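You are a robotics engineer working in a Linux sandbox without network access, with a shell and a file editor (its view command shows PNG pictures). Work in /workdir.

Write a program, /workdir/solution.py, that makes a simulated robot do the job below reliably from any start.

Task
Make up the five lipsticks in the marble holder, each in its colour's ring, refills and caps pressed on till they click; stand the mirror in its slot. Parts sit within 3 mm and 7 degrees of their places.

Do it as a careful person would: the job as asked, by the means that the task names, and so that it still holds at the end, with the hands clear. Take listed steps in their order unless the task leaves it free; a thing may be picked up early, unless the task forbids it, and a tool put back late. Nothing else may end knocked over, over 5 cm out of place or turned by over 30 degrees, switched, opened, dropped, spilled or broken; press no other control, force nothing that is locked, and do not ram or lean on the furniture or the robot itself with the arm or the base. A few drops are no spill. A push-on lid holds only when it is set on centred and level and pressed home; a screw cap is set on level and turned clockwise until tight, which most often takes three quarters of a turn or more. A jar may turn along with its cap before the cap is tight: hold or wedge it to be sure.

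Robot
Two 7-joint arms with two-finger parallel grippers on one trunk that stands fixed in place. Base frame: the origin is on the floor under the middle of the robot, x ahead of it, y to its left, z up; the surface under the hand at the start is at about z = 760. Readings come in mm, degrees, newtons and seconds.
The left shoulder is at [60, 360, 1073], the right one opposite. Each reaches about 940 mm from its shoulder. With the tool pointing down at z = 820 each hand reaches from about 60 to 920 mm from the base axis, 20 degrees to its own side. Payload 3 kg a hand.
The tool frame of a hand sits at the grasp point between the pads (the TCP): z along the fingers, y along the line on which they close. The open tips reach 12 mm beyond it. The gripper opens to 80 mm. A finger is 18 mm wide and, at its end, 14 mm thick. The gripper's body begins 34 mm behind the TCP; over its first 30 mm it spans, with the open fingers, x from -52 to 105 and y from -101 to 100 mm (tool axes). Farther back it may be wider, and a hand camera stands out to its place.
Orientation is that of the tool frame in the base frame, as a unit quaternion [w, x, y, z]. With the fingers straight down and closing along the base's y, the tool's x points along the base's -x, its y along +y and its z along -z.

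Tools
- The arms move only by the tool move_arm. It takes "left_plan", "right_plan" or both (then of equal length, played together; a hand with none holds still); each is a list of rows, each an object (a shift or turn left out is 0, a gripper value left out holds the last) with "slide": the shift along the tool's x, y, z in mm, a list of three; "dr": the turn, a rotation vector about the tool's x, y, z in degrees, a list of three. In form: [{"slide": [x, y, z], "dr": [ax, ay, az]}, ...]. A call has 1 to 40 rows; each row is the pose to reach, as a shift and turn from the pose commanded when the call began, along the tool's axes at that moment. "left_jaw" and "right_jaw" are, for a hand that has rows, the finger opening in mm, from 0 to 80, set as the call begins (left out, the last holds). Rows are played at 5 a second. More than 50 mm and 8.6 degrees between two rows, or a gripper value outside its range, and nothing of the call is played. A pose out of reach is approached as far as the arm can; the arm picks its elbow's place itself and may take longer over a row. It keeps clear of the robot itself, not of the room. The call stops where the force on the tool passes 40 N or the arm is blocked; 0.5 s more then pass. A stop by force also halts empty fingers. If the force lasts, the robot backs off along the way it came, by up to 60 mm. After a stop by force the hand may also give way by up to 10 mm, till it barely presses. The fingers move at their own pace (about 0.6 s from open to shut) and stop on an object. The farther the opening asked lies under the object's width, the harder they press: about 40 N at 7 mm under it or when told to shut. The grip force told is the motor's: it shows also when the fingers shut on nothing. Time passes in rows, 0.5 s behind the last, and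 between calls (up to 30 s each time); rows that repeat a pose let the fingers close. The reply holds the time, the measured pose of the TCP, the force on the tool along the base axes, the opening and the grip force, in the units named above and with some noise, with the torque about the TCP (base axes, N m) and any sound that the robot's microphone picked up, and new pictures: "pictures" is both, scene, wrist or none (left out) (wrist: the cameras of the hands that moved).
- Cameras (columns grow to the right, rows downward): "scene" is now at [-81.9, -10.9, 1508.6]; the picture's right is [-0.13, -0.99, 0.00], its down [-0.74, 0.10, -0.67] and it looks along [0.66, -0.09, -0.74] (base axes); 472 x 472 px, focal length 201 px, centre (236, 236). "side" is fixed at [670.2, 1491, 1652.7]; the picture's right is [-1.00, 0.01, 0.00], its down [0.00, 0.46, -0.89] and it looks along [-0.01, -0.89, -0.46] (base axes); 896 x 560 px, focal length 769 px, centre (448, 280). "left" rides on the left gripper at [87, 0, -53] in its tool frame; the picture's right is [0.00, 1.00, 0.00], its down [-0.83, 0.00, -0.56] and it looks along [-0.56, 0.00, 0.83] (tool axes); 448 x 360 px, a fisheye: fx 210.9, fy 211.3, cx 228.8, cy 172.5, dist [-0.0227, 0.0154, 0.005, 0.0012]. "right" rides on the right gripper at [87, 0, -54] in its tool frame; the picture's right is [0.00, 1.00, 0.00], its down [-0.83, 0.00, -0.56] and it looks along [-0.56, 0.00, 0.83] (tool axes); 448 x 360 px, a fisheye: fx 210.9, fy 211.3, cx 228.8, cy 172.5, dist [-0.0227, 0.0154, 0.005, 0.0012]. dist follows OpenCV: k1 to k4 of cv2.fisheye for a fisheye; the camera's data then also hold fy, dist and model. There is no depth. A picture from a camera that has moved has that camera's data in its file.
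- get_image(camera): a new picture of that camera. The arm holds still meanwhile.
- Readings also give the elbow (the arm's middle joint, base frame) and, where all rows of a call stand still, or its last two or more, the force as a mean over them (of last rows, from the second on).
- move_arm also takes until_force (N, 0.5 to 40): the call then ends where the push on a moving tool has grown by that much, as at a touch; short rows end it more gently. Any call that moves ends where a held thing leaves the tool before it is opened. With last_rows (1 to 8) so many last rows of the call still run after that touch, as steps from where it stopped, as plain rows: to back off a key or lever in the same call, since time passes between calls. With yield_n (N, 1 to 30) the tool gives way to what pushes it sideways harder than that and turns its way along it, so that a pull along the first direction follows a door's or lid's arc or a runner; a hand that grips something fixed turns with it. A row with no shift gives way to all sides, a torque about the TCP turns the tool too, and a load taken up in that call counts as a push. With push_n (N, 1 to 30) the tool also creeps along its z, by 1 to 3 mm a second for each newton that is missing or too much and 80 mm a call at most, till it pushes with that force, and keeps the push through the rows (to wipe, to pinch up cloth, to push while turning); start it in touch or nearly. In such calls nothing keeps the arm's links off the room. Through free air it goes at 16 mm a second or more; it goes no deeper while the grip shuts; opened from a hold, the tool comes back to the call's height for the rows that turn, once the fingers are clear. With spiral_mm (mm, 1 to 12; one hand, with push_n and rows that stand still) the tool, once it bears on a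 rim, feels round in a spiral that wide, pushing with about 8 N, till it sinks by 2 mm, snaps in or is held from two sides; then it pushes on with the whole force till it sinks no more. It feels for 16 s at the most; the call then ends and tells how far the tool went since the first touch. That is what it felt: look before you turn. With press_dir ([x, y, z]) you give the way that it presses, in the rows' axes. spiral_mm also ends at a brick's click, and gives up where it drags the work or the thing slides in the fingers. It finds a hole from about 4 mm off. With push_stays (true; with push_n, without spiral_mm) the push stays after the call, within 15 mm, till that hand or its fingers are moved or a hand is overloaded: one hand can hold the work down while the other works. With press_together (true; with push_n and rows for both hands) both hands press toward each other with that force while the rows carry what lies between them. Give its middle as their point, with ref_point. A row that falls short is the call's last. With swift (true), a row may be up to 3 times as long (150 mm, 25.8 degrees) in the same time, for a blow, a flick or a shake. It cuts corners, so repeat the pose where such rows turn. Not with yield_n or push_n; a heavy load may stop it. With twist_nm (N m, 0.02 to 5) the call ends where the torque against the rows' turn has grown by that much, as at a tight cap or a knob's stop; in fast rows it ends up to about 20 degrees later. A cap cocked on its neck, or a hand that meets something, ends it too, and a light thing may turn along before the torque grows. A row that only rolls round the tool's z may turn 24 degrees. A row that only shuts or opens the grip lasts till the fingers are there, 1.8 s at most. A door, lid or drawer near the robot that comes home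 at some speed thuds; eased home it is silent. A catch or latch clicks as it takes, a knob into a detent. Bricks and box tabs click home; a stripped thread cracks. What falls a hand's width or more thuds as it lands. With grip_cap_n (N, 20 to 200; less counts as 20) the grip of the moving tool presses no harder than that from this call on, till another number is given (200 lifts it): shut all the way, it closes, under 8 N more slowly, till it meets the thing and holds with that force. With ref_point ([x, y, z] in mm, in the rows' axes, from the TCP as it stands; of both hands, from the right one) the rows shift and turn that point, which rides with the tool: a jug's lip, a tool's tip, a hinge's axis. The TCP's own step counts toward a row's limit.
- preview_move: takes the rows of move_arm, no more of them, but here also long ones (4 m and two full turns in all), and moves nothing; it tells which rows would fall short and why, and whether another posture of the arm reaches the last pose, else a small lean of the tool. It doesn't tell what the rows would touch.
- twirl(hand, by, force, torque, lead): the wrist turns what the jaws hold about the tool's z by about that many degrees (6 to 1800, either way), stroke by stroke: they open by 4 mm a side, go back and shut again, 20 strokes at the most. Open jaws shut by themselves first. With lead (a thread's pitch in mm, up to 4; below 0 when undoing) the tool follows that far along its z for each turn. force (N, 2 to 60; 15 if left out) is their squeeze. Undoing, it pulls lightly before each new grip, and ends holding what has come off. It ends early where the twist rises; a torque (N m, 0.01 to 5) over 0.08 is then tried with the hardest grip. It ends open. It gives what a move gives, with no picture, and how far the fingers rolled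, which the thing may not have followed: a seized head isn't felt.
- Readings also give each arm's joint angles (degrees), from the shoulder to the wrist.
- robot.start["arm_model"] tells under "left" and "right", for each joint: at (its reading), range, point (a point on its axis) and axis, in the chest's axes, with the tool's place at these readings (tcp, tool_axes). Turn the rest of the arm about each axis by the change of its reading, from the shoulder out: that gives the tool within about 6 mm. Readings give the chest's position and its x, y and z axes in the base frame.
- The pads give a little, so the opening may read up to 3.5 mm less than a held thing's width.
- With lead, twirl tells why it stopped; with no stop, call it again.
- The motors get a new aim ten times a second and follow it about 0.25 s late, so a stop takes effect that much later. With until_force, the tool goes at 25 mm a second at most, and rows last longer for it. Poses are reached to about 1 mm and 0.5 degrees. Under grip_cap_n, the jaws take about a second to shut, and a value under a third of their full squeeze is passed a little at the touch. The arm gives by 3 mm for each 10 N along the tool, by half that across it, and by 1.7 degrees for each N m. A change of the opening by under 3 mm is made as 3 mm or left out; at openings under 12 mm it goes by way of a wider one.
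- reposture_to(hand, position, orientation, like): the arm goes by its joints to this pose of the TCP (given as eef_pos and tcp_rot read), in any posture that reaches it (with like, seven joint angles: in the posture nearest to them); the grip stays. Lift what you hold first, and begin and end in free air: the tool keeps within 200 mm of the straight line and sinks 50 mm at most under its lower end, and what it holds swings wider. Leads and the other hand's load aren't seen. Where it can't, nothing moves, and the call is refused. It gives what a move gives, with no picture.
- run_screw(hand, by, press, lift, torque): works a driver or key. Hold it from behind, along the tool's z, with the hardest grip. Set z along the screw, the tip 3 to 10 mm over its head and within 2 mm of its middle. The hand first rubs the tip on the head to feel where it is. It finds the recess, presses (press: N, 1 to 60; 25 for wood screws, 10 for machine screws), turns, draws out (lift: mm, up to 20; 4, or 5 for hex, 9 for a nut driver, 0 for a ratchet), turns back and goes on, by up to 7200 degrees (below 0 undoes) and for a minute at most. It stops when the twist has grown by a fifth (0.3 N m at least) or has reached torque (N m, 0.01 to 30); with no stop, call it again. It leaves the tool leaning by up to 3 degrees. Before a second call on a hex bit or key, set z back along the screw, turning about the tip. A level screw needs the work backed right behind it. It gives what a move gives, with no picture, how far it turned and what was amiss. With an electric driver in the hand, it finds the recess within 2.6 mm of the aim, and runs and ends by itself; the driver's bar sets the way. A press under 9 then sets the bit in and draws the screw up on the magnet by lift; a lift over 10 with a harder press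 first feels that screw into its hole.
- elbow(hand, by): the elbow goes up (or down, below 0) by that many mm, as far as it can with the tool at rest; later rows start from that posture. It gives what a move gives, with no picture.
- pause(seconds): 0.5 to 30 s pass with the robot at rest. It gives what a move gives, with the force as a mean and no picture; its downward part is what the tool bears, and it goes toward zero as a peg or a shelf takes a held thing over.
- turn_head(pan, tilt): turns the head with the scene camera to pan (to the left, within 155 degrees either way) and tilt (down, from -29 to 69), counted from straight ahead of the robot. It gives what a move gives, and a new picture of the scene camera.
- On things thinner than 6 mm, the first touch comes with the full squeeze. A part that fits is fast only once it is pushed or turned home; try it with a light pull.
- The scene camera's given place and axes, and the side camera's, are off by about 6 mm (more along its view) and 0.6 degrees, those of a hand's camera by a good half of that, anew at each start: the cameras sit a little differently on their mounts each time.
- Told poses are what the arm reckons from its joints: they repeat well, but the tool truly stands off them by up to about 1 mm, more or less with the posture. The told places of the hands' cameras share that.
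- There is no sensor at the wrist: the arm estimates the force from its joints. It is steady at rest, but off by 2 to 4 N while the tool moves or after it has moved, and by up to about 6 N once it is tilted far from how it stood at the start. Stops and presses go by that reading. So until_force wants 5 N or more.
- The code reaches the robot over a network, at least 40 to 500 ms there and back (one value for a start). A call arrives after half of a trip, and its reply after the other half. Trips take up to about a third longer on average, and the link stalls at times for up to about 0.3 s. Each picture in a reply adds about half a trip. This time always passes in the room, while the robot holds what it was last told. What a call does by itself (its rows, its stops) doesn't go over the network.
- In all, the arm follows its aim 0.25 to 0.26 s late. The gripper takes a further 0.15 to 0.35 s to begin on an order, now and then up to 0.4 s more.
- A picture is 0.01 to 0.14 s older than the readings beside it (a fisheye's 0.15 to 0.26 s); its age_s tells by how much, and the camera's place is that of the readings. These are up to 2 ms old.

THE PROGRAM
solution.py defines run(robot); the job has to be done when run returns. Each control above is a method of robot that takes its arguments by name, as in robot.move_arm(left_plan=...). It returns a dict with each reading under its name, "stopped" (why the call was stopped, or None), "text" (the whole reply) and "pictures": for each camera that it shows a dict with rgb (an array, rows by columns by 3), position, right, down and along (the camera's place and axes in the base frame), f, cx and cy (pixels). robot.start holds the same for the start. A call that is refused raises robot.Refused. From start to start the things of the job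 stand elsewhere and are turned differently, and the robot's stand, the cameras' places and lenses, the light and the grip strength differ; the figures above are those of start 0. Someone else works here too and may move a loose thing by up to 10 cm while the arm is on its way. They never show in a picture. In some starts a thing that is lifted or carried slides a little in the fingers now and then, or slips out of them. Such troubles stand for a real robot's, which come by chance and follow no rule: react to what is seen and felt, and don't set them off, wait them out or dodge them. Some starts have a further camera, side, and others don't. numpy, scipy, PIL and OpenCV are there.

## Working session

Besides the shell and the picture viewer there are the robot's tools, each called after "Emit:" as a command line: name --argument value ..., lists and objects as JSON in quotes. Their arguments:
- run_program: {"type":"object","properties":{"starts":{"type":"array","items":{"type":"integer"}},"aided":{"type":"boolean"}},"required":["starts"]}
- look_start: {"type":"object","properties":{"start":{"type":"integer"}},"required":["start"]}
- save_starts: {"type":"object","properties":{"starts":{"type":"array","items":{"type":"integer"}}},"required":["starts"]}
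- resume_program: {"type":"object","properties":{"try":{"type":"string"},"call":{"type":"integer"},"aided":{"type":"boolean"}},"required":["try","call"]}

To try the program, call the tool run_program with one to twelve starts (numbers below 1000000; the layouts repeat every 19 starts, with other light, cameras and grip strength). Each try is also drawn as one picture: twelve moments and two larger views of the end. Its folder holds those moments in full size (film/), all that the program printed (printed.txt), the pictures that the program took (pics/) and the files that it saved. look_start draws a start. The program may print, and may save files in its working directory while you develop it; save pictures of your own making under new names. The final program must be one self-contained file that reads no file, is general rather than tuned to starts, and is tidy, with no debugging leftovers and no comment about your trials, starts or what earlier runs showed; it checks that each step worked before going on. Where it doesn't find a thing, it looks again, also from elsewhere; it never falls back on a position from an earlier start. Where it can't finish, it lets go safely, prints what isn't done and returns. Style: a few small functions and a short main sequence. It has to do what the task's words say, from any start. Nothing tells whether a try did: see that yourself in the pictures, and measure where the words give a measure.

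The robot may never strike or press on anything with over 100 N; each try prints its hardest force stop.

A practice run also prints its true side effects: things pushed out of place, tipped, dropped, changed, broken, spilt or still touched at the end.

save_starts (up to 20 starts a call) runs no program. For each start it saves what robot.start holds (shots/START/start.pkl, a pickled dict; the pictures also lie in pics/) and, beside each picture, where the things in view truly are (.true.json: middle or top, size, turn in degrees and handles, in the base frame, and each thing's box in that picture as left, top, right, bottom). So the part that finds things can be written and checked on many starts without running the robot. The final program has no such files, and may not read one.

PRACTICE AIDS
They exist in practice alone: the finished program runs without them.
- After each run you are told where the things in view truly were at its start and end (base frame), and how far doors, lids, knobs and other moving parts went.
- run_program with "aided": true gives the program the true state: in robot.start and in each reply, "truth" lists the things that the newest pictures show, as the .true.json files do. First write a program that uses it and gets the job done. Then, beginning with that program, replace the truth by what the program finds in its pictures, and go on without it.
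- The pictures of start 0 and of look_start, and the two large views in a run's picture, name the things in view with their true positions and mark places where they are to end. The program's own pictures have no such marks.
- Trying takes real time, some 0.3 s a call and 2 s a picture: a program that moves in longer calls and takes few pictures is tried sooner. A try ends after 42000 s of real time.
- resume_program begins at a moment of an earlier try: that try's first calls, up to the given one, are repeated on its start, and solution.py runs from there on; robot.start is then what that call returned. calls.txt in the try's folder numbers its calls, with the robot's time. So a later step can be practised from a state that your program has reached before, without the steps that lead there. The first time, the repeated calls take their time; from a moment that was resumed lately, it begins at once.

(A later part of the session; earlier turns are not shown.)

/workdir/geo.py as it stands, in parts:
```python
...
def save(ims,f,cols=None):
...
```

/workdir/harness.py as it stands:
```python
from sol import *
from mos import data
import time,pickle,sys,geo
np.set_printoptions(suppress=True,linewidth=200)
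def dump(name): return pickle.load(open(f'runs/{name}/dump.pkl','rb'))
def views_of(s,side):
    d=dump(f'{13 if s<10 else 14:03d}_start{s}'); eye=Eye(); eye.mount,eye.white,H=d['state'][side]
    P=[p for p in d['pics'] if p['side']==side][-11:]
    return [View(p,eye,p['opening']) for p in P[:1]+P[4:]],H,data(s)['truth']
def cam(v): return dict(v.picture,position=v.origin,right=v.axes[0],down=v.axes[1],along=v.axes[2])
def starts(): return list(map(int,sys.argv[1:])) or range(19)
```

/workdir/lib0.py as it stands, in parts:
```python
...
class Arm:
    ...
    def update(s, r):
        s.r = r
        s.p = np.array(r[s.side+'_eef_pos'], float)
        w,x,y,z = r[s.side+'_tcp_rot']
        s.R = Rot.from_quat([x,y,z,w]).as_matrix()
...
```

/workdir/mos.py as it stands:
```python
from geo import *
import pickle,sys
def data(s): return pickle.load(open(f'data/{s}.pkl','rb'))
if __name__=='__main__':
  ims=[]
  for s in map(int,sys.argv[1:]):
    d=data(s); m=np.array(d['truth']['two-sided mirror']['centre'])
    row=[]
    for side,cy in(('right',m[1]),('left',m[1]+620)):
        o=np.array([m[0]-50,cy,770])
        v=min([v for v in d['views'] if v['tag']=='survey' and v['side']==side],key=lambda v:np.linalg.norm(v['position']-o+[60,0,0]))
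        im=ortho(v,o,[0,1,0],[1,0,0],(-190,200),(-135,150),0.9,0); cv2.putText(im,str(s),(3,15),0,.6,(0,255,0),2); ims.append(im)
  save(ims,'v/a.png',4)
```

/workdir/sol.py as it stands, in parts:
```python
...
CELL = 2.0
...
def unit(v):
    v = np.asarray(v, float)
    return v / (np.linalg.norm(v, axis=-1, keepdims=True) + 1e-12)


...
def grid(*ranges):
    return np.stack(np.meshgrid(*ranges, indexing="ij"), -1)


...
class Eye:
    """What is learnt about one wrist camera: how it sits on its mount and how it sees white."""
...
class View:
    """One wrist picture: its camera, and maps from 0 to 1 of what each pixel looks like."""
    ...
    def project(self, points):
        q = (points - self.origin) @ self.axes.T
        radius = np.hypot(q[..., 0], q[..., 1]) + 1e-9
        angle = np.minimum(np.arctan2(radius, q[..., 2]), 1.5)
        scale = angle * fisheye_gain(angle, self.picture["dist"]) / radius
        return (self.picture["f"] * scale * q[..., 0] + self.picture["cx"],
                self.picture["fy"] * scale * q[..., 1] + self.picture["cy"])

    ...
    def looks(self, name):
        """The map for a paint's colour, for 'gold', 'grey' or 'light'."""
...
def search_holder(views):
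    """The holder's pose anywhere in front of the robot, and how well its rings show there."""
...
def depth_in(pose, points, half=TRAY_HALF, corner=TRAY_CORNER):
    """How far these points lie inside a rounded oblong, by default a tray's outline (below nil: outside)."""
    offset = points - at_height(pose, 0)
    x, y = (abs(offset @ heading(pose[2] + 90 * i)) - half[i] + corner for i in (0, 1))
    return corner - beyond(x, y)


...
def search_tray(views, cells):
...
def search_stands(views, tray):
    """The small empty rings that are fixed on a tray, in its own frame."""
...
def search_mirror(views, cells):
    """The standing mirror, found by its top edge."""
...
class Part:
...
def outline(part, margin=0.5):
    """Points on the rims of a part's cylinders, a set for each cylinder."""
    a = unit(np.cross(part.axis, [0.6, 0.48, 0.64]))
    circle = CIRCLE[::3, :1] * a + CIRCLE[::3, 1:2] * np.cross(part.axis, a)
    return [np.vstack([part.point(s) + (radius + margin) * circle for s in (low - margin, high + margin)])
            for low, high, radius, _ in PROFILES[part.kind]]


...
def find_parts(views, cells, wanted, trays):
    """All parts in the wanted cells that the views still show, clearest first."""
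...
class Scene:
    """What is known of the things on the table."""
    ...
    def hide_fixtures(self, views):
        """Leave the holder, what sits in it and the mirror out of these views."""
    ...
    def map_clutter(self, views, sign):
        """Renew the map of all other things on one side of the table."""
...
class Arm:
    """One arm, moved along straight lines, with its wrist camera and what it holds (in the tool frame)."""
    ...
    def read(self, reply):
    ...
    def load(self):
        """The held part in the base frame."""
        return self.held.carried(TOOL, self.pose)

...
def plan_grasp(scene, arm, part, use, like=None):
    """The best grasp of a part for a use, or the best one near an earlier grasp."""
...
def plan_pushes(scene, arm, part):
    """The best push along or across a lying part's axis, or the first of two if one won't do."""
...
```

Emit:
run_program --starts '[19,22,23,24,26,27,29,30,31,32,33,34]'

```text
start 19: the program did not end by itself; ended at 108 s after 38 calls; force stops 0; side effects: none; picture: runs/020_start19/film.png
truly, at the start (base frame, mm): lipstick holder middle [543.0, -139.0, 773.0], turned 148.0 degrees; red lipstick case middle [525.0, 207.0, 785.0], turned -147.0 degrees; pink lipstick case middle [666.0, -489.0, 780.0], turned -96.0 degrees; orange lipstick case middle [600.0, 182.0, 785.0], turned -158.0 degrees; purple lipstick case middle [511.0, -524.0, 785.0], turned 88.0 degrees; brown lipstick case middle [603.0, 236.0, 785.0], turned 25.0 degrees; two-sided mirror middle [596.0, -426.0, 807.0], turned -96.0 degrees; red lipstick refill middle [482.0, -519.0, 773.0], turned 40.0 degrees; pink lipstick refill middle [662.0, 277.0, 768.0], turned -9.0 degrees; orange lipstick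 refill middle [588.0, -322.0, 773.0], turned -61.0 degrees; purple lipstick refill middle [485.0, 238.0, 773.0], turned 2.0 degrees; brown lipstick refill middle [460.0, 178.0, 768.0], turned -159.0 degrees; red lipstick cap middle [579.0, 391.0, 771.0], turned -163.0 degrees; pink lipstick cap middle [479.0, -373.0, 776.0], turned 63.0 degrees; orange lipstick cap middle [649.0, 343.0, 771.0], turned 86.0 degrees; purple lipstick cap middle [584.0, -498.0, 776.0], turned -125.0 degrees
truly, at the end (base frame, mm): lipstick holder middle [543.0, -139.0, 773.0], turned 148.0 degrees; red lipstick case middle [525.0, 207.0, 785.0], turned -147.0 degrees; pink lipstick case middle [666.0, -489.0, 780.0], turned -96.0 degrees; orange lipstick case middle [600.0, 182.0, 785.0], turned -158.0 degrees; purple lipstick case middle [511.0, -524.0, 785.0], turned 88.0 degrees; brown lipstick case middle [603.0, 236.0, 785.0], turned 25.0 degrees; two-sided mirror middle [596.0, -426.0, 807.0], turned -96.0 degrees; red lipstick refill middle [482.0, -519.0, 773.0], turned 40.0 degrees; pink lipstick refill middle [662.0, 277.0, 768.0], turned -9.0 degrees; orange lipstick refill middle [588.0, -322.0, 773.0], turned -61.0 degrees; purple lipstick refill middle [485.0, 238.0, 773.0], turned 2.0 degrees; brown lipstick refill middle [460.0, 178.0, 768.0], turned -159.0 degrees; red lipstick cap middle [579.0, 391.0, 771.0], turned -163.0 degrees; pink lipstick cap middle [479.0, -373.0, 776.0], turned 63.0 degrees; orange lipstick cap middle [649.0, 343.0, 771.0], turned 86.0 degrees; purple lipstick cap middle [584.0, -498.0, 776.0], turned -125.0 degrees

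start 22: the program ran to its end; ended at 2639 s after 902 calls; force stops 0; side effects: none; picture: runs/020_start22/film.png
truly, at the start (base frame, mm): lipstick holder middle [482.0, -136.0, 773.0], turned 111.0 degrees; red lipstick case middle [574.0, 216.0, 785.0], turned -14.0 degrees; pink lipstick case middle [409.0, -527.0, 780.0], turned 139.0 degrees; orange lipstick case middle [515.0, 211.0, 785.0], turned -77.0 degrees; purple lipstick case middle [556.0, -540.0, 785.0], turned -90.0 degrees; brown lipstick case middle [495.0, 82.0, 785.0], turned 38.0 degrees; two-sided mirror middle [568.0, -430.0, 807.0], turned -90.0 degrees; red lipstick refill middle [541.0, -294.0, 768.0], turned -88.0 degrees; pink lipstick refill middle [582.0, 373.0, 768.0], turned 150.0 degrees; orange lipstick refill middle [456.0, -381.0, 773.0], turned 58.0 degrees; purple lipstick refill middle [409.0, 52.0, 768.0], turned 176.0 degrees; brown lipstick refill middle [408.0, 150.0, 768.0], turned -100.0 degrees; red lipstick cap middle [453.0, 241.0, 776.0], turned 137.0 degrees; pink lipstick cap middle [540.0, -382.0, 776.0], turned -92.0 degrees; orange lipstick cap middle [419.0, 328.0, 771.0], turned 16.0 degrees; purple lipstick cap middle [467.0, -425.0, 776.0], turned -52.0 degrees
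truly, at the end (base frame, mm): lipstick holder middle [482.0, -136.0, 773.0], turned 111.0 degrees; red lipstick case middle [523.0, -214.0, 788.0], turned -76.0 degrees; pink lipstick case middle [506.0, -173.0, 788.0], turned -102.0 degrees; orange lipstick case middle [491.0, -132.0, 788.0], turned -139.0 degrees; purple lipstick case middle [554.0, -497.0, 785.0], turned -48.0 degrees; brown lipstick case middle [460.0, -50.0, 788.0], turned 100.0 degrees; two-sided mirror middle [451.0, -147.0, 811.0], turned -69.0 degrees; red lipstick refill middle [523.0, -214.0, 822.0], turned -150.0 degrees; pink lipstick refill middle [506.0, -173.0, 822.0], turned -171.0 degrees; orange lipstick refill middle [491.0, -132.0, 822.0], turned -144.0 degrees; purple lipstick refill middle [409.0, 52.0, 768.0], turned 176.0 degrees; brown lipstick refill middle [460.0, -50.0, 822.0], turned -173.0 degrees; red lipstick cap middle [523.0, -214.0, 825.0], turned -162.0 degrees; pink lipstick cap middle [506.0, -173.0, 825.0], turned -160.0 degrees; orange lipstick cap middle [491.0, -132.0, 825.0], turned -175.0 degrees; purple lipstick cap middle [467.0, -425.0, 776.0], turned -142.0 degrees
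Trouble: the fingers missed the purple case.
Trouble: the purple case isn't where it was.
Trouble: the purple case isn't where it was.
Trouble: the purple case isn't where it was.
Trouble: the purple case isn't where it was.
Trouble: the purple case isn't where it was.
Trouble: the purple case isn't where it was.
Trouble: the purple case isn't where it was.
Trouble: the purple case isn't where it was.
Trouble: the purple case isn't where it was.
Not done: the purple case isn't in; the purple refill isn't in; the purple cap isn't in.

start 23: the program did not end by itself; ended at 1237 s after 481 calls; force stops 0; side effects: none; picture: runs/020_start23/film.png
truly, at the start (base frame, mm): lipstick holder middle [588.0, -66.0, 773.0], turned 86.0 degrees; red lipstick case middle [596.0, 339.0, 785.0], turned -166.0 degrees; pink lipstick case middle [717.0, -247.0, 780.0], turned -1.0 degrees; orange lipstick case middle [650.0, 263.0, 785.0], turned 61.0 degrees; purple lipstick case middle [554.0, -359.0, 785.0], turned 12.0 degrees; brown lipstick case middle [572.0, 194.0, 785.0], turned 21.0 degrees; two-sided mirror middle [668.0, -380.0, 807.0], turned -90.0 degrees; red lipstick refill middle [497.0, -393.0, 768.0], turned 135.0 degrees; pink lipstick refill middle [511.0, 178.0, 768.0], turned -103.0 degrees; orange lipstick refill middle [498.0, -487.0, 768.0], turned 89.0 degrees; purple lipstick refill middle [653.0, 375.0, 768.0], turned 0.0 degrees; brown lipstick refill middle [737.0, 355.0, 768.0], turned -66.0 degrees; red lipstick cap middle [615.0, 198.0, 776.0], turned 162.0 degrees; pink lipstick cap middle [502.0, -452.0, 771.0], turned -4.0 degrees; orange lipstick cap middle [531.0, 95.0, 771.0], turned 167.0 degrees; purple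 lipstick cap middle [728.0, -425.0, 771.0], turned -95.0 degrees
truly, at the end (base frame, mm): lipstick holder middle [588.0, -66.0, 773.0], turned 86.0 degrees; red lipstick case middle [592.0, -154.0, 788.0], turned 110.0 degrees; pink lipstick case middle [595.0, -110.0, 788.0], turned -15.0 degrees; orange lipstick case middle [598.0, -66.0, 788.0], turned -22.0 degrees; purple lipstick case middle [601.0, -23.0, 788.0], turned 104.0 degrees; brown lipstick case middle [604.0, 21.0, 788.0], turned -70.0 degrees; two-sided mirror middle [668.0, -380.0, 807.0], turned -90.0 degrees; red lipstick refill middle [592.0, -154.0, 822.0], turned 163.0 degrees; pink lipstick refill middle [595.0, -110.0, 822.0], turned 164.0 degrees; orange lipstick refill middle [598.0, -66.0, 822.0], turned -174.0 degrees; purple lipstick refill middle [601.0, -23.0, 822.0], turned -173.0 degrees; brown lipstick refill middle [604.0, 21.0, 822.0], turned 168.0 degrees; red lipstick cap middle [655.0, 259.0, 776.0], turned 57.0 degrees; pink lipstick cap middle [599.0, -370.0, 776.0], turned -68.0 degrees; orange lipstick cap middle [531.0, 95.0, 771.0], turned 167.0 degrees; purple lipstick cap middle [728.0, -425.0, 771.0], turned -95.0 degrees
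Trouble: the fingers missed the red cap.

start 24: the program did not end by itself; ended at 97 s after 38 calls; force stops 0; side effects: none; picture: runs/020_start24/film.png
truly, at the start (base frame, mm): lipstick holder middle [460.0, -14.0, 773.0], turned 16.0 degrees; red lipstick case middle [467.0, 193.0, 785.0], turned -123.0 degrees; pink lipstick case middle [477.0, -241.0, 780.0], turned -162.0 degrees; orange lipstick case middle [416.0, 271.0, 785.0], turned 141.0 degrees; purple lipstick case middle [427.0, -285.0, 785.0], turned -84.0 degrees; brown lipstick case middle [459.0, 376.0, 780.0], turned 29.0 degrees; two-sided mirror middle [518.0, -380.0, 807.0], turned -90.0 degrees; red lipstick refill middle [433.0, -338.0, 773.0], turned 20.0 degrees; pink lipstick refill middle [499.0, 113.0, 773.0], turned 50.0 degrees; orange lipstick refill middle [399.0, -333.0, 773.0], turned -54.0 degrees; purple lipstick refill middle [570.0, 268.0, 768.0], turned -1.0 degrees; brown lipstick refill middle [427.0, 132.0, 773.0], turned 130.0 degrees; red lipstick cap middle [510.0, 291.0, 792.0], turned -90.0 degrees; pink lipstick cap middle [520.0, -454.0, 776.0], turned 135.0 degrees; orange lipstick cap middle [508.0, 148.0, 776.0], turned -161.0 degrees; purple lipstick cap middle [582.0, -457.0, 771.0], turned 83.0 degrees
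truly, at the end (base frame, mm): lipstick holder middle [460.0, -14.0, 773.0], turned 16.0 degrees; red lipstick case middle [467.0, 193.0, 785.0], turned -123.0 degrees; pink lipstick case middle [477.0, -241.0, 780.0], turned -162.0 degrees; orange lipstick case middle [416.0, 271.0, 785.0], turned 141.0 degrees; purple lipstick case middle [427.0, -285.0, 785.0], turned -84.0 degrees; brown lipstick case middle [459.0, 376.0, 780.0], turned 29.0 degrees; two-sided mirror middle [518.0, -380.0, 807.0], turned -90.0 degrees; red lipstick refill middle [433.0, -338.0, 773.0], turned 20.0 degrees; pink lipstick refill middle [499.0, 113.0, 773.0], turned 50.0 degrees; orange lipstick refill middle [399.0, -333.0, 773.0], turned -54.0 degrees; purple lipstick refill middle [570.0, 268.0, 768.0], turned -1.0 degrees; brown lipstick refill middle [427.0, 132.0, 773.0], turned 130.0 degrees; red lipstick cap middle [510.0, 291.0, 792.0], turned -90.0 degrees; pink lipstick cap middle [520.0, -454.0, 776.0], turned 135.0 degrees; orange lipstick cap middle [508.0, 148.0, 776.0], turned -161.0 degrees; purple lipstick cap middle [582.0, -457.0, 771.0], turned 83.0 degrees

start 26: the program ran to its end; ended at 1457 s after 625 calls; force stops 0; side effects: none; picture: runs/020_start26/film.png
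truly, at the start (base frame, mm): lipstick holder middle [452.0, 42.0, 773.0], turned -87.0 degrees; red lipstick case middle [401.0, 446.0, 785.0], turned 77.0 degrees; pink lipstick case middle [467.0, -313.0, 785.0], turned 134.0 degrees; orange lipstick case middle [417.0, 307.0, 785.0], turned -171.0 degrees; purple lipstick case middle [501.0, -366.0, 785.0], turned -23.0 degrees; brown lipstick case middle [517.0, 336.0, 785.0], turned -94.0 degrees; two-sided mirror middle [518.0, -280.0, 807.0], turned -90.0 degrees; red lipstick refill middle [510.0, -200.0, 773.0], turned 24.0 degrees; pink lipstick refill middle [541.0, 381.0, 773.0], turned -10.0 degrees; orange lipstick refill middle [413.0, -141.0, 768.0], turned -109.0 degrees; purple lipstick refill middle [433.0, 483.0, 768.0], turned 73.0 degrees; brown lipstick refill middle [493.0, 261.0, 773.0], turned 115.0 degrees; red lipstick cap middle [590.0, 494.0, 771.0], turned 28.0 degrees; pink lipstick cap middle [583.0, -170.0, 771.0], turned 87.0 degrees; orange lipstick cap middle [400.0, 387.0, 776.0], turned -114.0 degrees; purple lipstick cap middle [413.0, -336.0, 776.0], turned -113.0 degrees
truly, at the end (base frame, mm): lipstick holder middle [452.0, 42.0, 773.0], turned -87.0 degrees; red lipstick case middle [437.0, 129.0, 788.0], turned 68.0 degrees; pink lipstick case middle [440.0, 85.0, 788.0], turned 178.0 degrees; orange lipstick case middle [442.0, 41.0, 788.0], turned 108.0 degrees; purple lipstick case middle [445.0, -3.0, 788.0], turned 149.0 degrees; brown lipstick case middle [446.0, -47.0, 788.0], turned -177.0 degrees; two-sided mirror middle [481.0, 44.0, 810.0], turned -87.0 degrees; red lipstick refill middle [437.0, 129.0, 822.0], turned 175.0 degrees; pink lipstick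 refill middle [440.0, 85.0, 822.0], turned 163.0 degrees; orange lipstick refill middle [442.0, 41.0, 822.0], turned -176.0 degrees; purple lipstick refill middle [445.0, -3.0, 822.0], turned 177.0 degrees; brown lipstick refill middle [446.0, -46.0, 822.0], turned -168.0 degrees; red lipstick cap middle [437.0, 129.0, 825.0], turned 4.0 degrees; pink lipstick cap middle [440.0, 85.0, 825.0], turned 180.0 degrees; orange lipstick cap middle [442.0, 41.0, 825.0], turned 179.0 degrees; purple lipstick cap middle [445.0, -3.0, 825.0], turned -175.0 degrees
The five lipsticks are made up and the mirror stands in its slot.

start 27: the program ran to its end; ended at 2597 s after 860 calls; force stops 0; side effects: none; picture: runs/020_start27/film.png
truly, at the start (base frame, mm): lipstick holder middle [485.0, -89.0, 773.0], turned 98.0 degrees; red lipstick case middle [493.0, 326.0, 780.0], turned -133.0 degrees; pink lipstick case middle [546.0, -529.0, 785.0], turned 29.0 degrees; orange lipstick case middle [389.0, 146.0, 785.0], turned -35.0 degrees; purple lipstick case middle [486.0, -406.0, 785.0], turned 89.0 degrees; brown lipstick case middle [389.0, 228.0, 785.0], turned 172.0 degrees; two-sided mirror middle [529.0, -423.0, 807.0], turned -91.0 degrees; red lipstick refill middle [489.0, -443.0, 773.0], turned -22.0 degrees; pink lipstick refill middle [414.0, 276.0, 773.0], turned -35.0 degrees; orange lipstick refill middle [357.0, -524.0, 768.0], turned 83.0 degrees; purple lipstick refill middle [517.0, 82.0, 788.0], turned -47.0 degrees; brown lipstick refill middle [448.0, 131.0, 773.0], turned 31.0 degrees; red lipstick cap middle [436.0, 76.0, 776.0], turned -97.0 degrees; pink lipstick cap middle [459.0, -523.0, 776.0], turned 171.0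 degrees; orange lipstick cap middle [486.0, 139.0, 776.0], turned 57.0 degrees; purple lipstick cap middle [458.0, -325.0, 776.0], turned -154.0 degrees
truly, at the end (base frame, mm): lipstick holder middle [485.0, -89.0, 773.0], turned 98.0 degrees; red lipstick case middle [507.0, -174.0, 788.0], turned 155.0 degrees; pink lipstick case middle [501.0, -131.0, 788.0], turned -127.0 degrees; orange lipstick case middle [495.0, -87.0, 788.0], turned 15.0 degrees; purple lipstick case middle [486.0, -406.0, 785.0], turned 89.0 degrees; brown lipstick case middle [483.0, 0.0, 788.0], turned -137.0 degrees; two-sided mirror middle [457.0, -92.0, 810.0], turned -82.0 degrees; red lipstick refill middle [507.0, -174.0, 822.0], turned 170.0 degrees; pink lipstick refill middle [501.0, -131.0, 822.0], turned -175.0 degrees; orange lipstick refill middle [495.0, -87.0, 822.0], turned 155.0 degrees; purple lipstick refill middle [517.0, 81.0, 788.0], turned -47.0 degrees; brown lipstick refill middle [483.0, 0.0, 822.0], turned -114.0 degrees; red lipstick cap middle [507.0, -174.0, 825.0], turned 126.0 degrees; pink lipstick cap middle [501.0, -131.0, 825.0], turned -175.0 degrees; orange lipstick cap middle [495.0, -87.0, 825.0], turned 100.0 degrees; purple lipstick cap middle [457.0, -325.0, 776.0], turned -64.0 degrees
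Trouble: the purple case isn't where it was.
Trouble: the purple case isn't where it was.
Trouble: the purple case isn't where it was.
Trouble: the purple case isn't where it was.
Trouble: the purple case isn't where it was.
Trouble: the purple case isn't where it was.
Trouble: the purple case isn't where it was.
Trouble: no case shows.
Trouble: the purple case isn't where it was.
Trouble: the purple case isn't where it was.
Not done: the purple case isn't in; the purple refill isn't in; the purple cap isn't in.

start 29: the program ran to its end; ended at 1879 s after 754 calls; force stops 0; side effects: none; picture: runs/020_start29/film.png
truly, at the start (base frame, mm): lipstick holder middle [515.0, -104.0, 773.0], turned -102.0 degrees; red lipstick case middle [518.0, 299.0, 785.0], turned 165.0 degrees; pink lipstick case middle [497.0, -293.0, 780.0], turned 1.0 degrees; orange lipstick case middle [634.0, 244.0, 778.0], turned -152.0 degrees; purple lipstick case middle [486.0, -482.0, 785.0], turned 145.0 degrees; brown lipstick case middle [438.0, 143.0, 785.0], turned -169.0 degrees; two-sided mirror middle [568.0, -430.0, 807.0], turned -90.0 degrees; red lipstick refill middle [533.0, -441.0, 773.0], turned 38.0 degrees; pink lipstick refill middle [583.0, 154.0, 773.0], turned -163.0 degrees; orange lipstick refill middle [407.0, -471.0, 768.0], turned 164.0 degrees; purple lipstick refill middle [500.0, 183.0, 773.0], turned 165.0 degrees; brown lipstick refill middle [524.0, 236.0, 773.0], turned 107.0 degrees; red lipstick cap middle [585.0, 97.0, 776.0], turned -86.0 degrees; pink lipstick cap middle [454.0, -322.0, 776.0], turned -180.0 degrees; orange lipstick cap middle [535.0, 136.0, 776.0], turned 150.0 degrees; purple lipstick cap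 middle [549.0, -352.0, 776.0], turned -127.0 degrees
truly, at the end (base frame, mm): lipstick holder middle [515.0, -104.0, 773.0], turned -102.0 degrees; red lipstick case middle [524.0, -16.0, 788.0], turned 73.0 degrees; pink lipstick case middle [515.0, -59.0, 788.0], turned 46.0 degrees; orange lipstick case middle [505.0, -102.0, 788.0], turned 178.0 degrees; purple lipstick case middle [496.0, -145.0, 788.0], turned 156.0 degrees; brown lipstick case middle [487.0, -187.0, 788.0], turned -137.0 degrees; two-sided mirror middle [545.0, -110.0, 810.0], turned -102.0 degrees; red lipstick refill middle [524.0, -16.0, 822.0], turned -43.0 degrees; pink lipstick refill middle [515.0, -59.0, 822.0], turned 158.0 degrees; orange lipstick refill middle [505.0, -102.0, 822.0], turned -179.0 degrees; purple lipstick refill middle [496.0, -145.0, 822.0], turned 175.0 degrees; brown lipstick refill middle [487.0, -187.0, 822.0], turned 178.0 degrees; red lipstick cap middle [524.0, -16.0, 825.0], turned -97.0 degrees; pink lipstick cap middle [515.0, -59.0, 825.0], turned 170.0 degrees; orange lipstick cap middle [505.0, -102.0, 825.0], turned 172.0 degrees; purple lipstick cap middle [496.0, -145.0, 825.0], turned 23.0 degrees
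Trouble: the fingers missed the red refill.
Trouble: there is no room for the fingers at the orange refill.
Trouble: the left hand was stopped: stopped in row 10 (left hand): the held thing left the tool; the commanded pose is now the measured one.
The five lipsticks are made up and the mirror stands in its slot.

start 30: the program ran to its end; ended at 3178 s after 1711 calls; force stops 0; side effects: none; picture: runs/020_start30/film.png
truly, at the start (base frame, mm): lipstick holder middle [646.0, -35.0, 773.0], turned 89.0 degrees; red lipstick case middle [699.0, 342.0, 785.0], turned -36.0 degrees; pink lipstick case middle [640.0, -386.0, 785.0], turned -40.0 degrees; orange lipstick case middle [722.0, 246.0, 785.0], turned -93.0 degrees; purple lipstick case middle [606.0, -192.0, 780.0], turned 161.0 degrees; brown lipstick case middle [620.0, 408.0, 785.0], turned -96.0 degrees; two-sided mirror middle [718.0, -330.0, 807.0], turned -90.0 degrees; red lipstick refill middle [596.0, -336.0, 773.0], turned -20.0 degrees; pink lipstick refill middle [584.0, 361.0, 773.0], turned -3.0 degrees; orange lipstick refill middle [688.0, -274.0, 773.0], turned 17.0 degrees; purple lipstick refill middle [760.0, 162.0, 768.0], turned 121.0 degrees; brown lipstick refill middle [583.0, 263.0, 773.0], turned -18.0 degrees; red lipstick cap middle [607.0, 324.0, 776.0], turned -79.0 degrees; pink lipstick cap middle [633.0, -429.0, 776.0], turned 163.0 degrees; orange lipstick cap middle [713.0, 292.0, 776.0], turned -165.0 degrees; purple lipstick cap middle [774.0, -386.0, 771.0], turned -68.0 degrees
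truly, at the end (base frame, mm): lipstick holder middle [642.0, -35.0, 773.0], turned 88.0 degrees; red lipstick case middle [649.0, -123.0, 788.0], turned 11.0 degrees; pink lipstick case middle [651.0, -80.0, 788.0], turned -8.0 degrees; orange lipstick case middle [652.0, -35.0, 788.0], turned -171.0 degrees; purple lipstick case middle [654.0, 8.0, 788.0], turned -156.0 degrees; brown lipstick case middle [656.0, 52.0, 788.0], turned -176.0 degrees; two-sided mirror middle [609.0, -34.0, 810.0], turned -92.0 degrees; red lipstick refill middle [649.0, -123.0, 822.0], turned -172.0 degrees; pink lipstick refill middle [651.0, -80.0, 822.0], turned -33.0 degrees; orange lipstick refill middle [652.0, -35.0, 822.0], turned -169.0 degrees; purple lipstick refill middle [654.0, 8.0, 822.0], turned 153.0 degrees; brown lipstick refill middle [656.0, 52.0, 822.0], turned 173.0 degrees; red lipstick cap middle [649.0, -123.0, 825.0], turned 180.0 degrees; pink lipstick cap middle [651.0, -80.0, 825.0], turned -175.0 degrees; orange lipstick cap middle [652.0, -35.0, 825.0], turned 178.0 degrees; purple lipstick cap middle [654.0, 8.0, 825.0], turned -153.0 degrees
Trouble: the left hand was stopped: stopped in row 9 (left hand): the held thing left the tool; the commanded pose is now the measured one.
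Trouble: the purple case isn't where it was.
Trouble: the pink refill slipped.
Trouble: there is no room for the fingers at the purple cap.
Trouble: the mirror doesn't show in its slot.
Trouble: it doesn't go in.
Trouble: it doesn't go in.
Trouble: it doesn't go in.
Trouble: it doesn't go in.
Trouble: it doesn't go in.
Trouble: it doesn't go in.
Trouble: it doesn't go in.
Trouble: it doesn't go in.
Trouble: it doesn't go in.
Trouble: it doesn't go in.
Not done: the mirror isn't in its slot.

start 31: the program ran to its end; ended at 2260 s after 775 calls; force stops 0; side effects: none; picture: runs/020_start31/film.png
truly, at the start (base frame, mm): lipstick holder middle [518.0, -34.0, 773.0], turned -58.0 degrees; red lipstick case middle [563.0, 428.0, 780.0], turned 135.0 degrees; pink lipstick case middle [560.0, -262.0, 785.0], turned 94.0 degrees; orange lipstick case middle [550.0, 334.0, 785.0], turned 87.0 degrees; purple lipstick case middle [581.0, -326.0, 785.0], turned -143.0 degrees; brown lipstick case middle [594.0, 254.0, 785.0], turned -10.0 degrees; two-sided mirror middle [624.0, -316.0, 807.0], turned -85.0 degrees; red lipstick refill middle [589.0, -219.0, 773.0], turned -77.0 degrees; pink lipstick refill middle [670.0, 342.0, 768.0], turned -19.0 degrees; orange lipstick refill middle [500.0, -367.0, 773.0], turned -2.0 degrees; purple lipstick refill middle [458.0, 411.0, 768.0], turned -156.0 degrees; brown lipstick refill middle [606.0, 182.0, 773.0], turned 158.0 degrees; red lipstick cap middle [503.0, 335.0, 776.0], turned -136.0 degrees; pink lipstick cap middle [518.0, -305.0, 776.0], turned -5.0 degrees; orange lipstick cap middle [674.0, 184.0, 771.0], turned 70.0 degrees; purple lipstick cap middle [652.0, -403.0, 776.0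], turned -85.0 degrees
truly, at the end (base frame, mm): lipstick holder middle [518.0, -34.0, 773.0], turned -58.0 degrees; red lipstick case middle [463.0, 36.0, 788.0], turned 87.0 degrees; pink lipstick case middle [486.0, -1.0, 788.0], turned -92.0 degrees; orange lipstick case middle [509.0, -39.0, 788.0], turned 43.0 degrees; purple lipstick case middle [581.0, -326.0, 785.0], turned -143.0 degrees; brown lipstick case middle [594.0, 254.0, 785.0], turned -10.0 degrees; two-sided mirror middle [544.0, -19.0, 810.0], turned -58.0 degrees; red lipstick refill middle [463.0, 36.0, 822.0], turned -137.0 degrees; pink lipstick refill middle [486.0, -1.0, 822.0], turned -162.0 degrees; orange lipstick refill middle [509.0, -39.0, 822.0], turned -136.0 degrees; purple lipstick refill middle [458.0, 411.0, 768.0], turned -156.0 degrees; brown lipstick refill middle [606.0, 182.0, 773.0], turned -110.0 degrees; red lipstick cap middle [463.0, 36.0, 825.0], turned -150.0 degrees; pink lipstick cap middle [486.0, -1.0, 825.0], turned -150.0 degrees; orange lipstick cap middle [509.0, -39.0, 825.0], turned -150.0 degrees; purple lipstick cap middle [652.0, -403.0, 776.0], turned -176.0 degrees
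Trouble: the purple case isn't where it was.
Trouble: the purple case isn't where it was.
Trouble: the purple case isn't where it was.
Trouble: the purple case isn't where it was.
Trouble: the purple case isn't where it was.
Trouble: the purple case isn't where it was.
Trouble: the purple case isn't where it was.
Trouble: the purple case isn't where it was.
Trouble: the purple case isn't where it was.
Trouble: the purple case isn't where it was.
Not done: the purple case isn't in; the brown case isn't in; the purple refill isn't in; the brown refill isn't in; the purple cap isn't in; the brown cap isn't in.

start 32: the program did not end by itself; ended at 745 s after 266 calls; force stops 0; side effects: none; picture: runs/020_start32/film.png
truly, at the start (base frame, mm): lipstick holder middle [449.0, 65.0, 773.0], turned -11.0 degrees; red lipstick case middle [451.0, 313.0, 785.0], turned -46.0 degrees; pink lipstick case middle [388.0, -248.0, 785.0], turned 114.0 degrees; orange lipstick case middle [408.0, 249.0, 785.0], turned 150.0 degrees; purple lipstick case middle [442.0, -242.0, 785.0], turned 155.0 degrees; brown lipstick case middle [447.0, 360.0, 785.0], turned 78.0 degrees; two-sided mirror middle [504.0, -303.0, 807.0], turned -95.0 degrees; red lipstick refill middle [480.0, -412.0, 773.0], turned -115.0 degrees; pink lipstick refill middle [352.0, 316.0, 768.0], turned 168.0 degrees; orange lipstick refill middle [574.0, -323.0, 768.0], turned 32.0 degrees; purple lipstick refill middle [568.0, 416.0, 768.0], turned -67.0 degrees; brown lipstick refill middle [361.0, 236.0, 768.0], turned 97.0 degrees; red lipstick cap middle [518.0, 370.0, 792.0], turned -90.0 degrees; pink lipstick cap middle [437.0, -371.0, 776.0], turned -105.0 degrees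; orange lipstick cap middle [472.0, 269.0, 776.0], turned -10.0 degrees; purple lipstick cap middle [502.0, -210.0, 776.0], turned -145.0 degrees
truly, at the end (base frame, mm): lipstick holder middle [449.0, 65.0, 773.0], turned -11.0 degrees; red lipstick case middle [362.0, 73.0, 788.0], turned 67.0 degrees; pink lipstick case middle [404.0, 64.0, 788.0], turned 159.0 degrees; orange lipstick case middle [448.0, 55.0, 788.0], turned 145.0 degrees; purple lipstick case middle [490.0, 47.0, 788.0], turned -43.0 degrees; brown lipstick case middle [533.0, 38.0, 788.0], turned 114.0 degrees; two-sided mirror middle [504.0, -303.0, 807.0], turned -95.0 degrees; red lipstick refill middle [480.0, -412.0, 773.0], turned -115.0 degrees; pink lipstick refill middle [352.0, 316.0, 768.0], turned 168.0 degrees; orange lipstick refill middle [575.0, -180.0, 768.0], turned 172.0 degrees; purple lipstick refill middle [490.0, 47.0, 822.0], turned -72.0 degrees; brown lipstick refill middle [361.0, 236.0, 768.0], turned 97.0 degrees; red lipstick cap middle [518.0, 370.0, 792.0], turned -90.0 degrees; pink lipstick cap middle [437.0, -371.0, 776.0], turned -105.0 degrees; orange lipstick cap middle [472.0, 269.0, 776.0], turned -10.0 degrees; purple lipstick cap middle [502.0, -210.0, 776.0], turned -145.0 degrees
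Trouble: the fingers missed the orange refill.

start 33: the program ran to its end; ended at 3779 s after 2164 calls; force stops 0; side effects: lip mirror is still touched; picture: runs/020_start33/film.png
truly, at the start (base frame, mm): lipstick holder middle [481.0, 63.0, 773.0], turned 83.0 degrees; red lipstick case middle [412.0, 478.0, 780.0], turned -109.0 degrees; pink lipstick case middle [577.0, -380.0, 785.0], turned -72.0 degrees; orange lipstick case middle [483.0, 381.0, 785.0], turned 49.0 degrees; purple lipstick case middle [564.0, -141.0, 780.0], turned -173.0 degrees; brown lipstick case middle [570.0, 257.0, 785.0], turned 140.0 degrees; two-sided mirror middle [568.0, -280.0, 807.0], turned -90.0 degrees; red lipstick refill middle [536.0, -372.0, 773.0], turned -9.0 degrees; pink lipstick refill middle [550.0, 463.0, 788.0], turned -15.0 degrees; orange lipstick refill middle [450.0, -217.0, 773.0], turned 42.0 degrees; purple lipstick refill middle [571.0, 387.0, 773.0], turned 171.0 degrees; brown lipstick refill middle [543.0, 352.0, 773.0], turned 26.0 degrees; red lipstick cap middle [480.0, 324.0, 776.0], turned 45.0 degrees; pink lipstick cap middle [498.0, -241.0, 776.0], turned 60.0 degrees; orange lipstick cap middle [592.0, 302.0, 776.0], turned -82.0 degrees; purple lipstick cap middle [517.0, -319.0, 776.0], turned -10.0 degrees
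truly, at the end (base frame, mm): lipstick holder middle [479.0, 63.0, 773.0], turned 84.0 degrees; red lipstick case middle [480.0, -26.0, 788.0], turned 165.0 degrees; pink lipstick case middle [485.0, 18.0, 788.0], turned 117.0 degrees; orange lipstick case middle [489.0, 62.0, 788.0], turned -17.0 degrees; purple lipstick case middle [494.0, 106.0, 788.0], turned -126.0 degrees; brown lipstick case middle [499.0, 149.0, 788.0], turned 140.0 degrees; two-sided mirror middle [442.0, 69.0, 873.0], turned -96.0 degrees; red lipstick refill middle [480.0, -26.0, 822.0], turned 161.0 degrees; pink lipstick refill middle [485.0, 18.0, 822.0], turned -100.0 degrees; orange lipstick refill middle [489.0, 62.0, 822.0], turned 178.0 degrees; purple lipstick refill middle [494.0, 106.0, 822.0], turned -176.0 degrees; brown lipstick refill middle [499.0, 149.0, 822.0], turned -176.0 degrees; red lipstick cap middle [480.0, -26.0, 825.0], turned 175.0 degrees; pink lipstick cap middle [485.0, 18.0, 825.0], turned -163.0 degrees; orange lipstick cap middle [489.0, 62.0, 825.0], turned 172.0 degrees; purple lipstick cap middle [494.0, 106.0, 825.0], turned 176.0 degrees
Trouble: the fingers missed the purple refill.
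Trouble: the mirror doesn't show in its slot.
Trouble: the mirror isn't where it was.
Trouble: it doesn't go in.
Trouble: it doesn't go in.
Trouble: it doesn't go in.
Trouble: it doesn't go in.
Trouble: it doesn't go in.
Trouble: it doesn't go in.
Trouble: it doesn't go in.
Trouble: it doesn't go in.
Trouble: it doesn't go in.
Trouble: it doesn't go in.
Trouble: it doesn't go in.
Trouble: it doesn't go in.
Trouble: it doesn't go in.
Trouble: it doesn't go in.
Trouble: it doesn't go in.
Trouble: it doesn't go in.
Trouble: it doesn't go in.
Trouble: it doesn't go in.
Not done: the mirror isn't in its slot.

start 34: the program ran to its end; ended at 2219 s after 872 calls; force stops 0; side effects: none; picture: runs/020_start34/film.png
truly, at the start (base frame, mm): lipstick holder middle [431.0, -7.0, 773.0], turned 82.0 degrees; red lipstick case middle [345.0, 125.0, 771.0], turned 178.0 degrees; pink lipstick case middle [402.0, -334.0, 785.0], turned 0.0 degrees; orange lipstick case middle [432.0, 291.0, 785.0], turned 91.0 degrees; purple lipstick case middle [487.0, -196.0, 785.0], turned -101.0 degrees; brown lipstick case middle [371.0, 384.0, 785.0], turned -178.0 degrees; two-sided mirror middle [464.0, -297.0, 807.0], turned -94.0 degrees; red lipstick refill middle [441.0, -371.0, 773.0], turned 22.0 degrees; pink lipstick refill middle [319.0, 433.0, 768.0], turned 94.0 degrees; orange lipstick refill middle [429.0, -247.0, 773.0], turned 161.0 degrees; purple lipstick refill middle [391.0, 362.0, 773.0], turned 0.0 degrees; brown lipstick refill middle [367.0, 247.0, 773.0], turned 39.0 degrees; red lipstick cap middle [445.0, 342.0, 776.0], turned 146.0 degrees; pink lipstick cap middle [356.0, -339.0, 776.0], turned -65.0 degrees; orange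 lipstick cap middle [511.0, 204.0, 771.0], turned -11.0 degrees; purple lipstick cap middle [469.0, -384.0, 776.0], turned 66.0 degrees
truly, at the end (base frame, mm): lipstick holder middle [431.0, -7.0, 773.0], turned 82.0 degrees; red lipstick case middle [430.0, -95.0, 788.0], turned -64.0 degrees; pink lipstick case middle [435.0, -53.0, 788.0], turned 28.0 degrees; orange lipstick case middle [441.0, -8.0, 788.0], turned 0.0 degrees; purple lipstick case middle [448.0, 35.0, 788.0], turned -49.0 degrees; brown lipstick case middle [453.0, 79.0, 788.0], turned 115.0 degrees; two-sided mirror middle [401.0, -3.0, 810.0], turned -98.0 degrees; red lipstick refill middle [430.0, -95.0, 822.0], turned -46.0 degrees; pink lipstick refill middle [435.0, -53.0, 822.0], turned -90.0 degrees; orange lipstick refill middle [441.0, -8.0, 822.0], turned -179.0 degrees; purple lipstick refill middle [448.0, 35.0, 822.0], turned -179.0 degrees; brown lipstick refill middle [454.0, 79.0, 822.0], turned 176.0 degrees; red lipstick cap middle [430.0, -95.0, 825.0], turned 46.0 degrees; pink lipstick cap middle [435.0, -53.0, 825.0], turned 170.0 degrees; orange lipstick cap middle [441.0, -8.0, 825.0], turned 138.0 degrees; purple lipstick cap middle [448.0, 35.0, 825.0], turned 50.0 degrees
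Trouble: the red refill isn't where it was.
Trouble: it doesn't go in.
The five lipsticks are made up and the mirror stands in its slot.
```

```bash
cd /workdir; free -m; for s in 19 23 24 32; do echo "--- $s"; ls runs/020_start$s | tr '\n' ' '; echo; tail -n 3 runs/020_start$s/log.txt | cut -c1-200; cat runs/020_start$s/printed.txt | tail -3; done; cat /sys/fs/cgroup/memory.max /sys/fs/cgroup/memory.events 2>/dev/null; grep '^cpu' runs/020_*/log.txt
```

```text
               total        used        free      shared  buff/cache   available
Mem:            3984         356        3605          13         248        3627
Swap:              0           0           0
--- 19
calls.txt film film.png log.txt pics printed.txt solution.py 
  #38  t107.8 r 12 [520.5, -468.3, 1080.5] F [0.6, 0.5, -1.0] w 80.0 0.1 q [ -26  -13   12  132    3   61 -106] 
tray [ 540.78 -418.69   -6.08] 0.57
mirror [ 596.21 -425.77   83.94] 0.36
--- 23
calls.txt film film.png log.txt pics printed.txt solution.py 
  #481  t1236.8 l 12 [570.4, 299.7, 1081.4] F [-0.3, 0.2, 0.2] w 79.9 0.2 q [  6  -6   0 124   0  62 -83] 
tray [613.89 240.09  -0.21] 0.76
mirror [463.44 452.44  90.11] 0.11
Trouble: the fingers missed the red cap.
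--- 24
calls.txt film film.png log.txt pics printed.txt solution.py 
  #38  t96.5 r 12 [433.7, -342.7, 1080.0] F [0.3, 1.8, -0.2] w 79.9 0.1 q [ -25  -35   25  148   16   65 -101] 
tray [ 461.62 -378.64    0.14] 0.66
mirror [ 517.62 -380.25   90.29] 0.43
--- 32
calls.txt film film.png log.txt pics printed.txt solution.py 
  #266  t744.8 r 11 [421.9, -299.4, 1079.7] F [0.2, 1.2, -1.2] w 80.0 0.1 q [ 46 -39 -33 148 -21  67 -62] 
tray [ 448.29 -298.28   -4.92] 0.64
mirror [ 503.66 -304.27   84.39] 0.46
Trouble: the fingers missed the orange refill.
runs/020_start22/log.txt:cpu 396.04
runs/020_start26/log.txt:cpu 158.72
runs/020_start27/log.txt:cpu 425.02
runs/020_start29/log.txt:cpu 292.71
runs/020_start30/log.txt:cpu 392.16
runs/020_start31/log.txt:cpu 406.15
runs/020_start33/log.txt:cpu 223.29
runs/020_start34/log.txt:cpu 302.18
```

```bash
cd /workdir && export OMP_NUM_THREADS=1 OPENBLAS_NUM_THREADS=1; dmesg 2>/dev/null | tail -5; cat > t_mem.py <<'E'
from harness import *
import tracemalloc,resource
V,H,T=views_of(0,'right')
sc=Scene(); sc.holder=sc.middle=H
def m(tag): print(tag,[round(x/1e6) for x in tracemalloc.get_traced_memory()],resource.getrusage(0).ru_maxrss//1000, round(time.process_time(),1)); tracemalloc.reset_peak()
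tracemalloc.start(); m('0')
cells = grid(np.arange(250, 900, CELL), H[1] + np.sort(-np.arange(0, 620, CELL)), [0])[:, :, 0]
search_holder(V[:2]); m('holder')
tray,_=search_tray(V,cells); sc.trays['right']=tray; m('tray')
sc.mirror,_=search_mirror(V,cells); m('mirror')
sc.hide_fixtures(V); sc.parts=find_parts(V,cells,depth_in(tray,cells)>-130,[tray]); m('parts')
sc.stands['right']=search_stands(V,tray); m('stands')
sc.map_clutter(V,-1); m('clutter')
class R: start=pickle.load(open('shots/0/start.pkl','rb'))
a=Arm(R,'right'); plan_grasp(sc,a,sc.parts[0],'moved'); m('grasp')
plan_pushes(sc,a,[p for p in sc.parts if abs(p.axis[2])<.5][0]); m('push')
E
python3 t_mem.py; grep -h 'sight purple case' runs/020_start*/log.txt | cut -c1-150 | awk 'NR<=40'
```

```text
0 [0, 0] 183 1.2
holder [10, 21] 191 1.5
tray [15, 52] 226 2.5
mirror [21, 50] 226 3.4
parts [98, 148] 323 13.0
stands [98, 103] 323 13.1
clutter [126, 297] 501 14.7
grasp [129, 177] 501 16.2
push [129, 214] 501 19.1
sight purple case [ 556.63 -540.19  785.5 ] [0. 0. 1.] moved [0.98 0.89 0.  ] q 0.54 0.57
sight purple case [ 496.83 -489.25  785.5 ] [0. 0. 1.] moved [0.92 0.21 0.92] q 0.54 0.34
sight purple case [ 554.49 -495.23  785.5 ] [0. 0. 1.] moved [1.13 1.89 0.  ] q 0.5 0.22
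sight purple case [ 554.16 -495.44  785.5 ] [0. 0. 1.] moved [0.86 1.57 0.  ] q 0.45 0.24
sight purple case [ 554.33 -495.18  785.5 ] [0. 0. 1.] moved [0.97 1.58 0.  ] q 0.44 0.24
sight purple case [ 553.94 -495.74  785.5 ] [0. 0. 1.] moved [1.16 1.   0.  ] q 0.46 0.24
sight purple case [ 554.19 -495.5   785.5 ] [0. 0. 1.] moved [0.82 1.5  0.  ] q 0.44 0.24
sight purple case [ 554.21 -495.61  785.5 ] [0. 0. 1.] moved [0.93 0.97 0.  ] q 0.48 0.25
sight purple case [ 554.07 -495.92  785.5 ] [0. 0. 1.] moved [0.79 1.33 0.  ] q 0.44 0.24
sight purple case [ 554.24 -495.44  785.5 ] [0. 0. 1.] moved [1.17 1.01 0.  ] q 0.45 0.27
sight purple case [ 554.08 -495.67  785.5 ] [0. 0. 1.] moved [0.6  1.82 0.  ] q 0.44 0.23
sight purple case [ 553.76 -359.6   785.5 ] [0. 0. 1.] moved [-0.01 -0.56  0.  ] q 0.46 0.47
sight purple case [ 501.31 -367.28  785.5 ] [0. 0. 1.] moved [ 0.94 -0.45  0.  ] q 0.45 0.48
sight purple case [ 485.8  -406.81  785.5 ] [0. 0. 1.] moved [0.34 0.02 0.  ] q 0.41 0.26
sight purple case [ 485.91 -407.03  785.5 ] [0. 0. 1.] moved [0.33 0.28 0.  ] q 0.39 0.22
sight purple case [ 485.55 -407.14  785.5 ] [0. 0. 1.] moved [0.3  0.25 0.  ] q 0.4 0.2
sight purple case [ 485.86 -406.72  785.5 ] [0. 0. 1.] moved [-0.43  0.28  0.  ] q 0.43 0.23
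sight purple case [ 485.7  -406.73  785.5 ] [0. 0. 1.] moved [0.03 0.76 0.  ] q 0.35 0.24
sight purple case [ 485.95 -406.85  785.5 ] [0. 0. 1.] moved [ 0.07 -0.34  0.  ] q 0.43 0.23
sight purple case [ 485.69 -406.73  785.5 ] [0. 0. 1.] moved [-0.03  0.66  0.  ] q 0.41 0.24
sight purple case [ 485.67 -407.11  785.5 ] [0. 0. 1.] moved [-0.21  0.43  0.  ] q 0.34 0.19
sight purple case [ 485.71 -406.99  785.5 ] [0. 0. 1.] moved [0.3  0.23 0.  ] q 0.43 0.23
sight purple case [ 485.44 -481.69  785.5 ] [0. 0. 1.] moved [ 0.39 -1.09  0.  ] q 0.41 0.44
sight purple case [ 606.13 -191.69  780.5 ] [0. 0. 1.] moved [-0.34  1.58  0.  ] q 0.54 0.27
sight purple case [ 606.   -192.02  780.5 ] [0. 0. 1.] moved [-0.96  0.61  0.  ] q 0.5 0.29
sight purple case [ 581.12 -325.21  785.5 ] [0. 0. 1.] moved [0.16 0.27 0.  ] q 0.37 0.0
sight purple case [ 580.96 -325.23  785.5 ] [0. 0. 1.] moved [0.12 0.22 0.  ] q 0.36 0.0
sight purple case [ 581.52 -325.27  785.5 ] [0. 0. 1.] moved [ 0.2  -0.34  0.  ] q 0.43 0.0
sight purple case [ 581.36 -325.26  785.5 ] [0. 0. 1.] moved [0.14 0.02 0.  ] q 0.41 0.0
sight purple case [ 581.1  -325.06  785.5 ] [0. 0. 1.] moved [ 0.12 -0.    0.  ] q 0.42 0.04
sight purple case [ 581.2  -325.27  785.5 ] [0. 0. 1.] moved [-0.05 -0.02  0.  ] q 0.38 0.0
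sight purple case [ 581.31 -325.29  785.5 ] [0. 0. 1.] moved [ 0.08 -0.25  0.  ] q 0.43 0.0
sight purple case [ 581.36 -325.41  785.5 ] [0. 0. 1.] moved [ 0.01 -0.45  0.  ] q 0.45 0.03
sight purple case [ 581.05 -325.34  785.5 ] [0. 0. 1.] moved [-0.11 -0.27  0.  ] q 0.41 0.02
sight purple case [ 581.04 -325.37  785.5 ] [0. 0. 1.] moved [-0.45 -0.04  0.  ] q 0.38 0.06
sight purple case [ 441.91 -241.54  785.5 ] [0. 0. 1.] moved [0.47 0.25 0.  ] q 0.47 0.45
sight purple case [ 564.36 -141.02  780.5 ] [0. 0. 1.] moved [0.68 0.04 0.  ] q 0.51 0.55
sight purple case [ 487.89 -195.67  785.5 ] [0. 0. 1.] moved [0.08 0.37 0.  ] q 0.47 0.35
```

```bash
cd /workdir && export OMP_NUM_THREADS=1 OPENBLAS_NUM_THREADS=1; cat > t_sight.py <<'E'
from harness import *
import re
def nums(s): return [np.array(x.split(),float) for x in re.findall(r'\[([^\]]*)\]',s)]
def sights(run):
    d=dump(run); L=open(f'runs/{run}/log.txt').read().split('\n'); pics=[]
    for k,l in enumerate(L):
        if l.startswith('snapshot'): sc=d['state']['scenes'][int(l.split()[1])]
        pics+=list(map(int,re.findall(r'pic(\d+)',l)))
        if l.startswith('sight'):
            c,a,moved=nums(l); w=l.split(); side=d['pics'][pics[-1]]['side']
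            def V(pics=pics[-2:],side=side):
                eye=Eye(); eye.mount,eye.white=d['state'][side]
                return [View(d['pics'][i],eye,d['pics'][i]['opening']) for i in pics]
            yield dict(run=run,line=k,pics=pics[-2:],part=Part(w[2],w[1],c,unit(a)),before=c-moved,q=float(w[-1]),V=V,sc=sc,after=L[k+1:k+16])
def scene_of(d):
    sc=Scene(); vars(sc).update({k:v for k,v in d.items() if k not in('heights',)}); sc.parts=[Part(**p) for p in d['parts']]; return sc
def crop(v,part,R=40,maps=True,k=3):
    x,y=map(int,v.project(part.centre)); ims=[v.picture['rgb']]
    if maps: ims.append((np.dstack([v.looks(part.colour),v.looks('gold'),0.5*(1-v.free)])*255).astype(np.uint8))
    out=[]
    for im in ims:
        im=cv2.resize(cv2.getRectSubPix(im,(2*R,2*R),(x,y)),None,fx=k,fy=k,interpolation=cv2.INTER_CUBIC)
        out.append(im)
    for pts in outline(part,0):
        px=(np.stack(v.project(pts),-1)-[x,y]+R)*k; cv2.polylines(out[-1],[cv2.convexHull(px.astype(np.int32))],True,(255,255,255),1)
    return out
if __name__=='__main__':
    ims=[]
    for a in sys.argv[1:]:
        run,kind,colour,n=a.split(':')
        s=[s for s in sights(run) if s['part'].kind==kind and s['part'].colour==colour][int(n)]
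        print(a,s['pics'],s['q'],s['part'].centre,s['part'].axis)
        for v in s['V'](): ims+=crop(v,s['part'])
    geo.save(ims,'v/a.png',4 if len(ims)<=8 else 8)
E
python3 t_sight.py 020_start31:case:purple:0 020_start27:case:purple:0 020_start22:case:purple:2 020_start30:case:purple:0  020_start22:case:purple:0 020_start22:case:purple:1
```

```text
020_start31:case:purple:0 [41, 42] 0.0 [ 581.12 -325.21  785.5 ] [0. 0. 1.]
020_start27:case:purple:0 [41, 42] 0.26 [ 485.8  -406.81  785.5 ] [0. 0. 1.]
020_start22:case:purple:2 [68, 69] 0.22 [ 554.49 -495.23  785.5 ] [0. 0. 1.]
020_start30:case:purple:0 [57, 58] 0.27 [ 606.13 -191.69  780.5 ] [0. 0. 1.]
020_start22:case:purple:0 [46, 47] 0.57 [ 556.63 -540.19  785.5 ] [0. 0. 1.]
020_start22:case:purple:1 [48, 49] 0.34 [ 496.83 -489.25  785.5 ] [0. 0. 1.]
```

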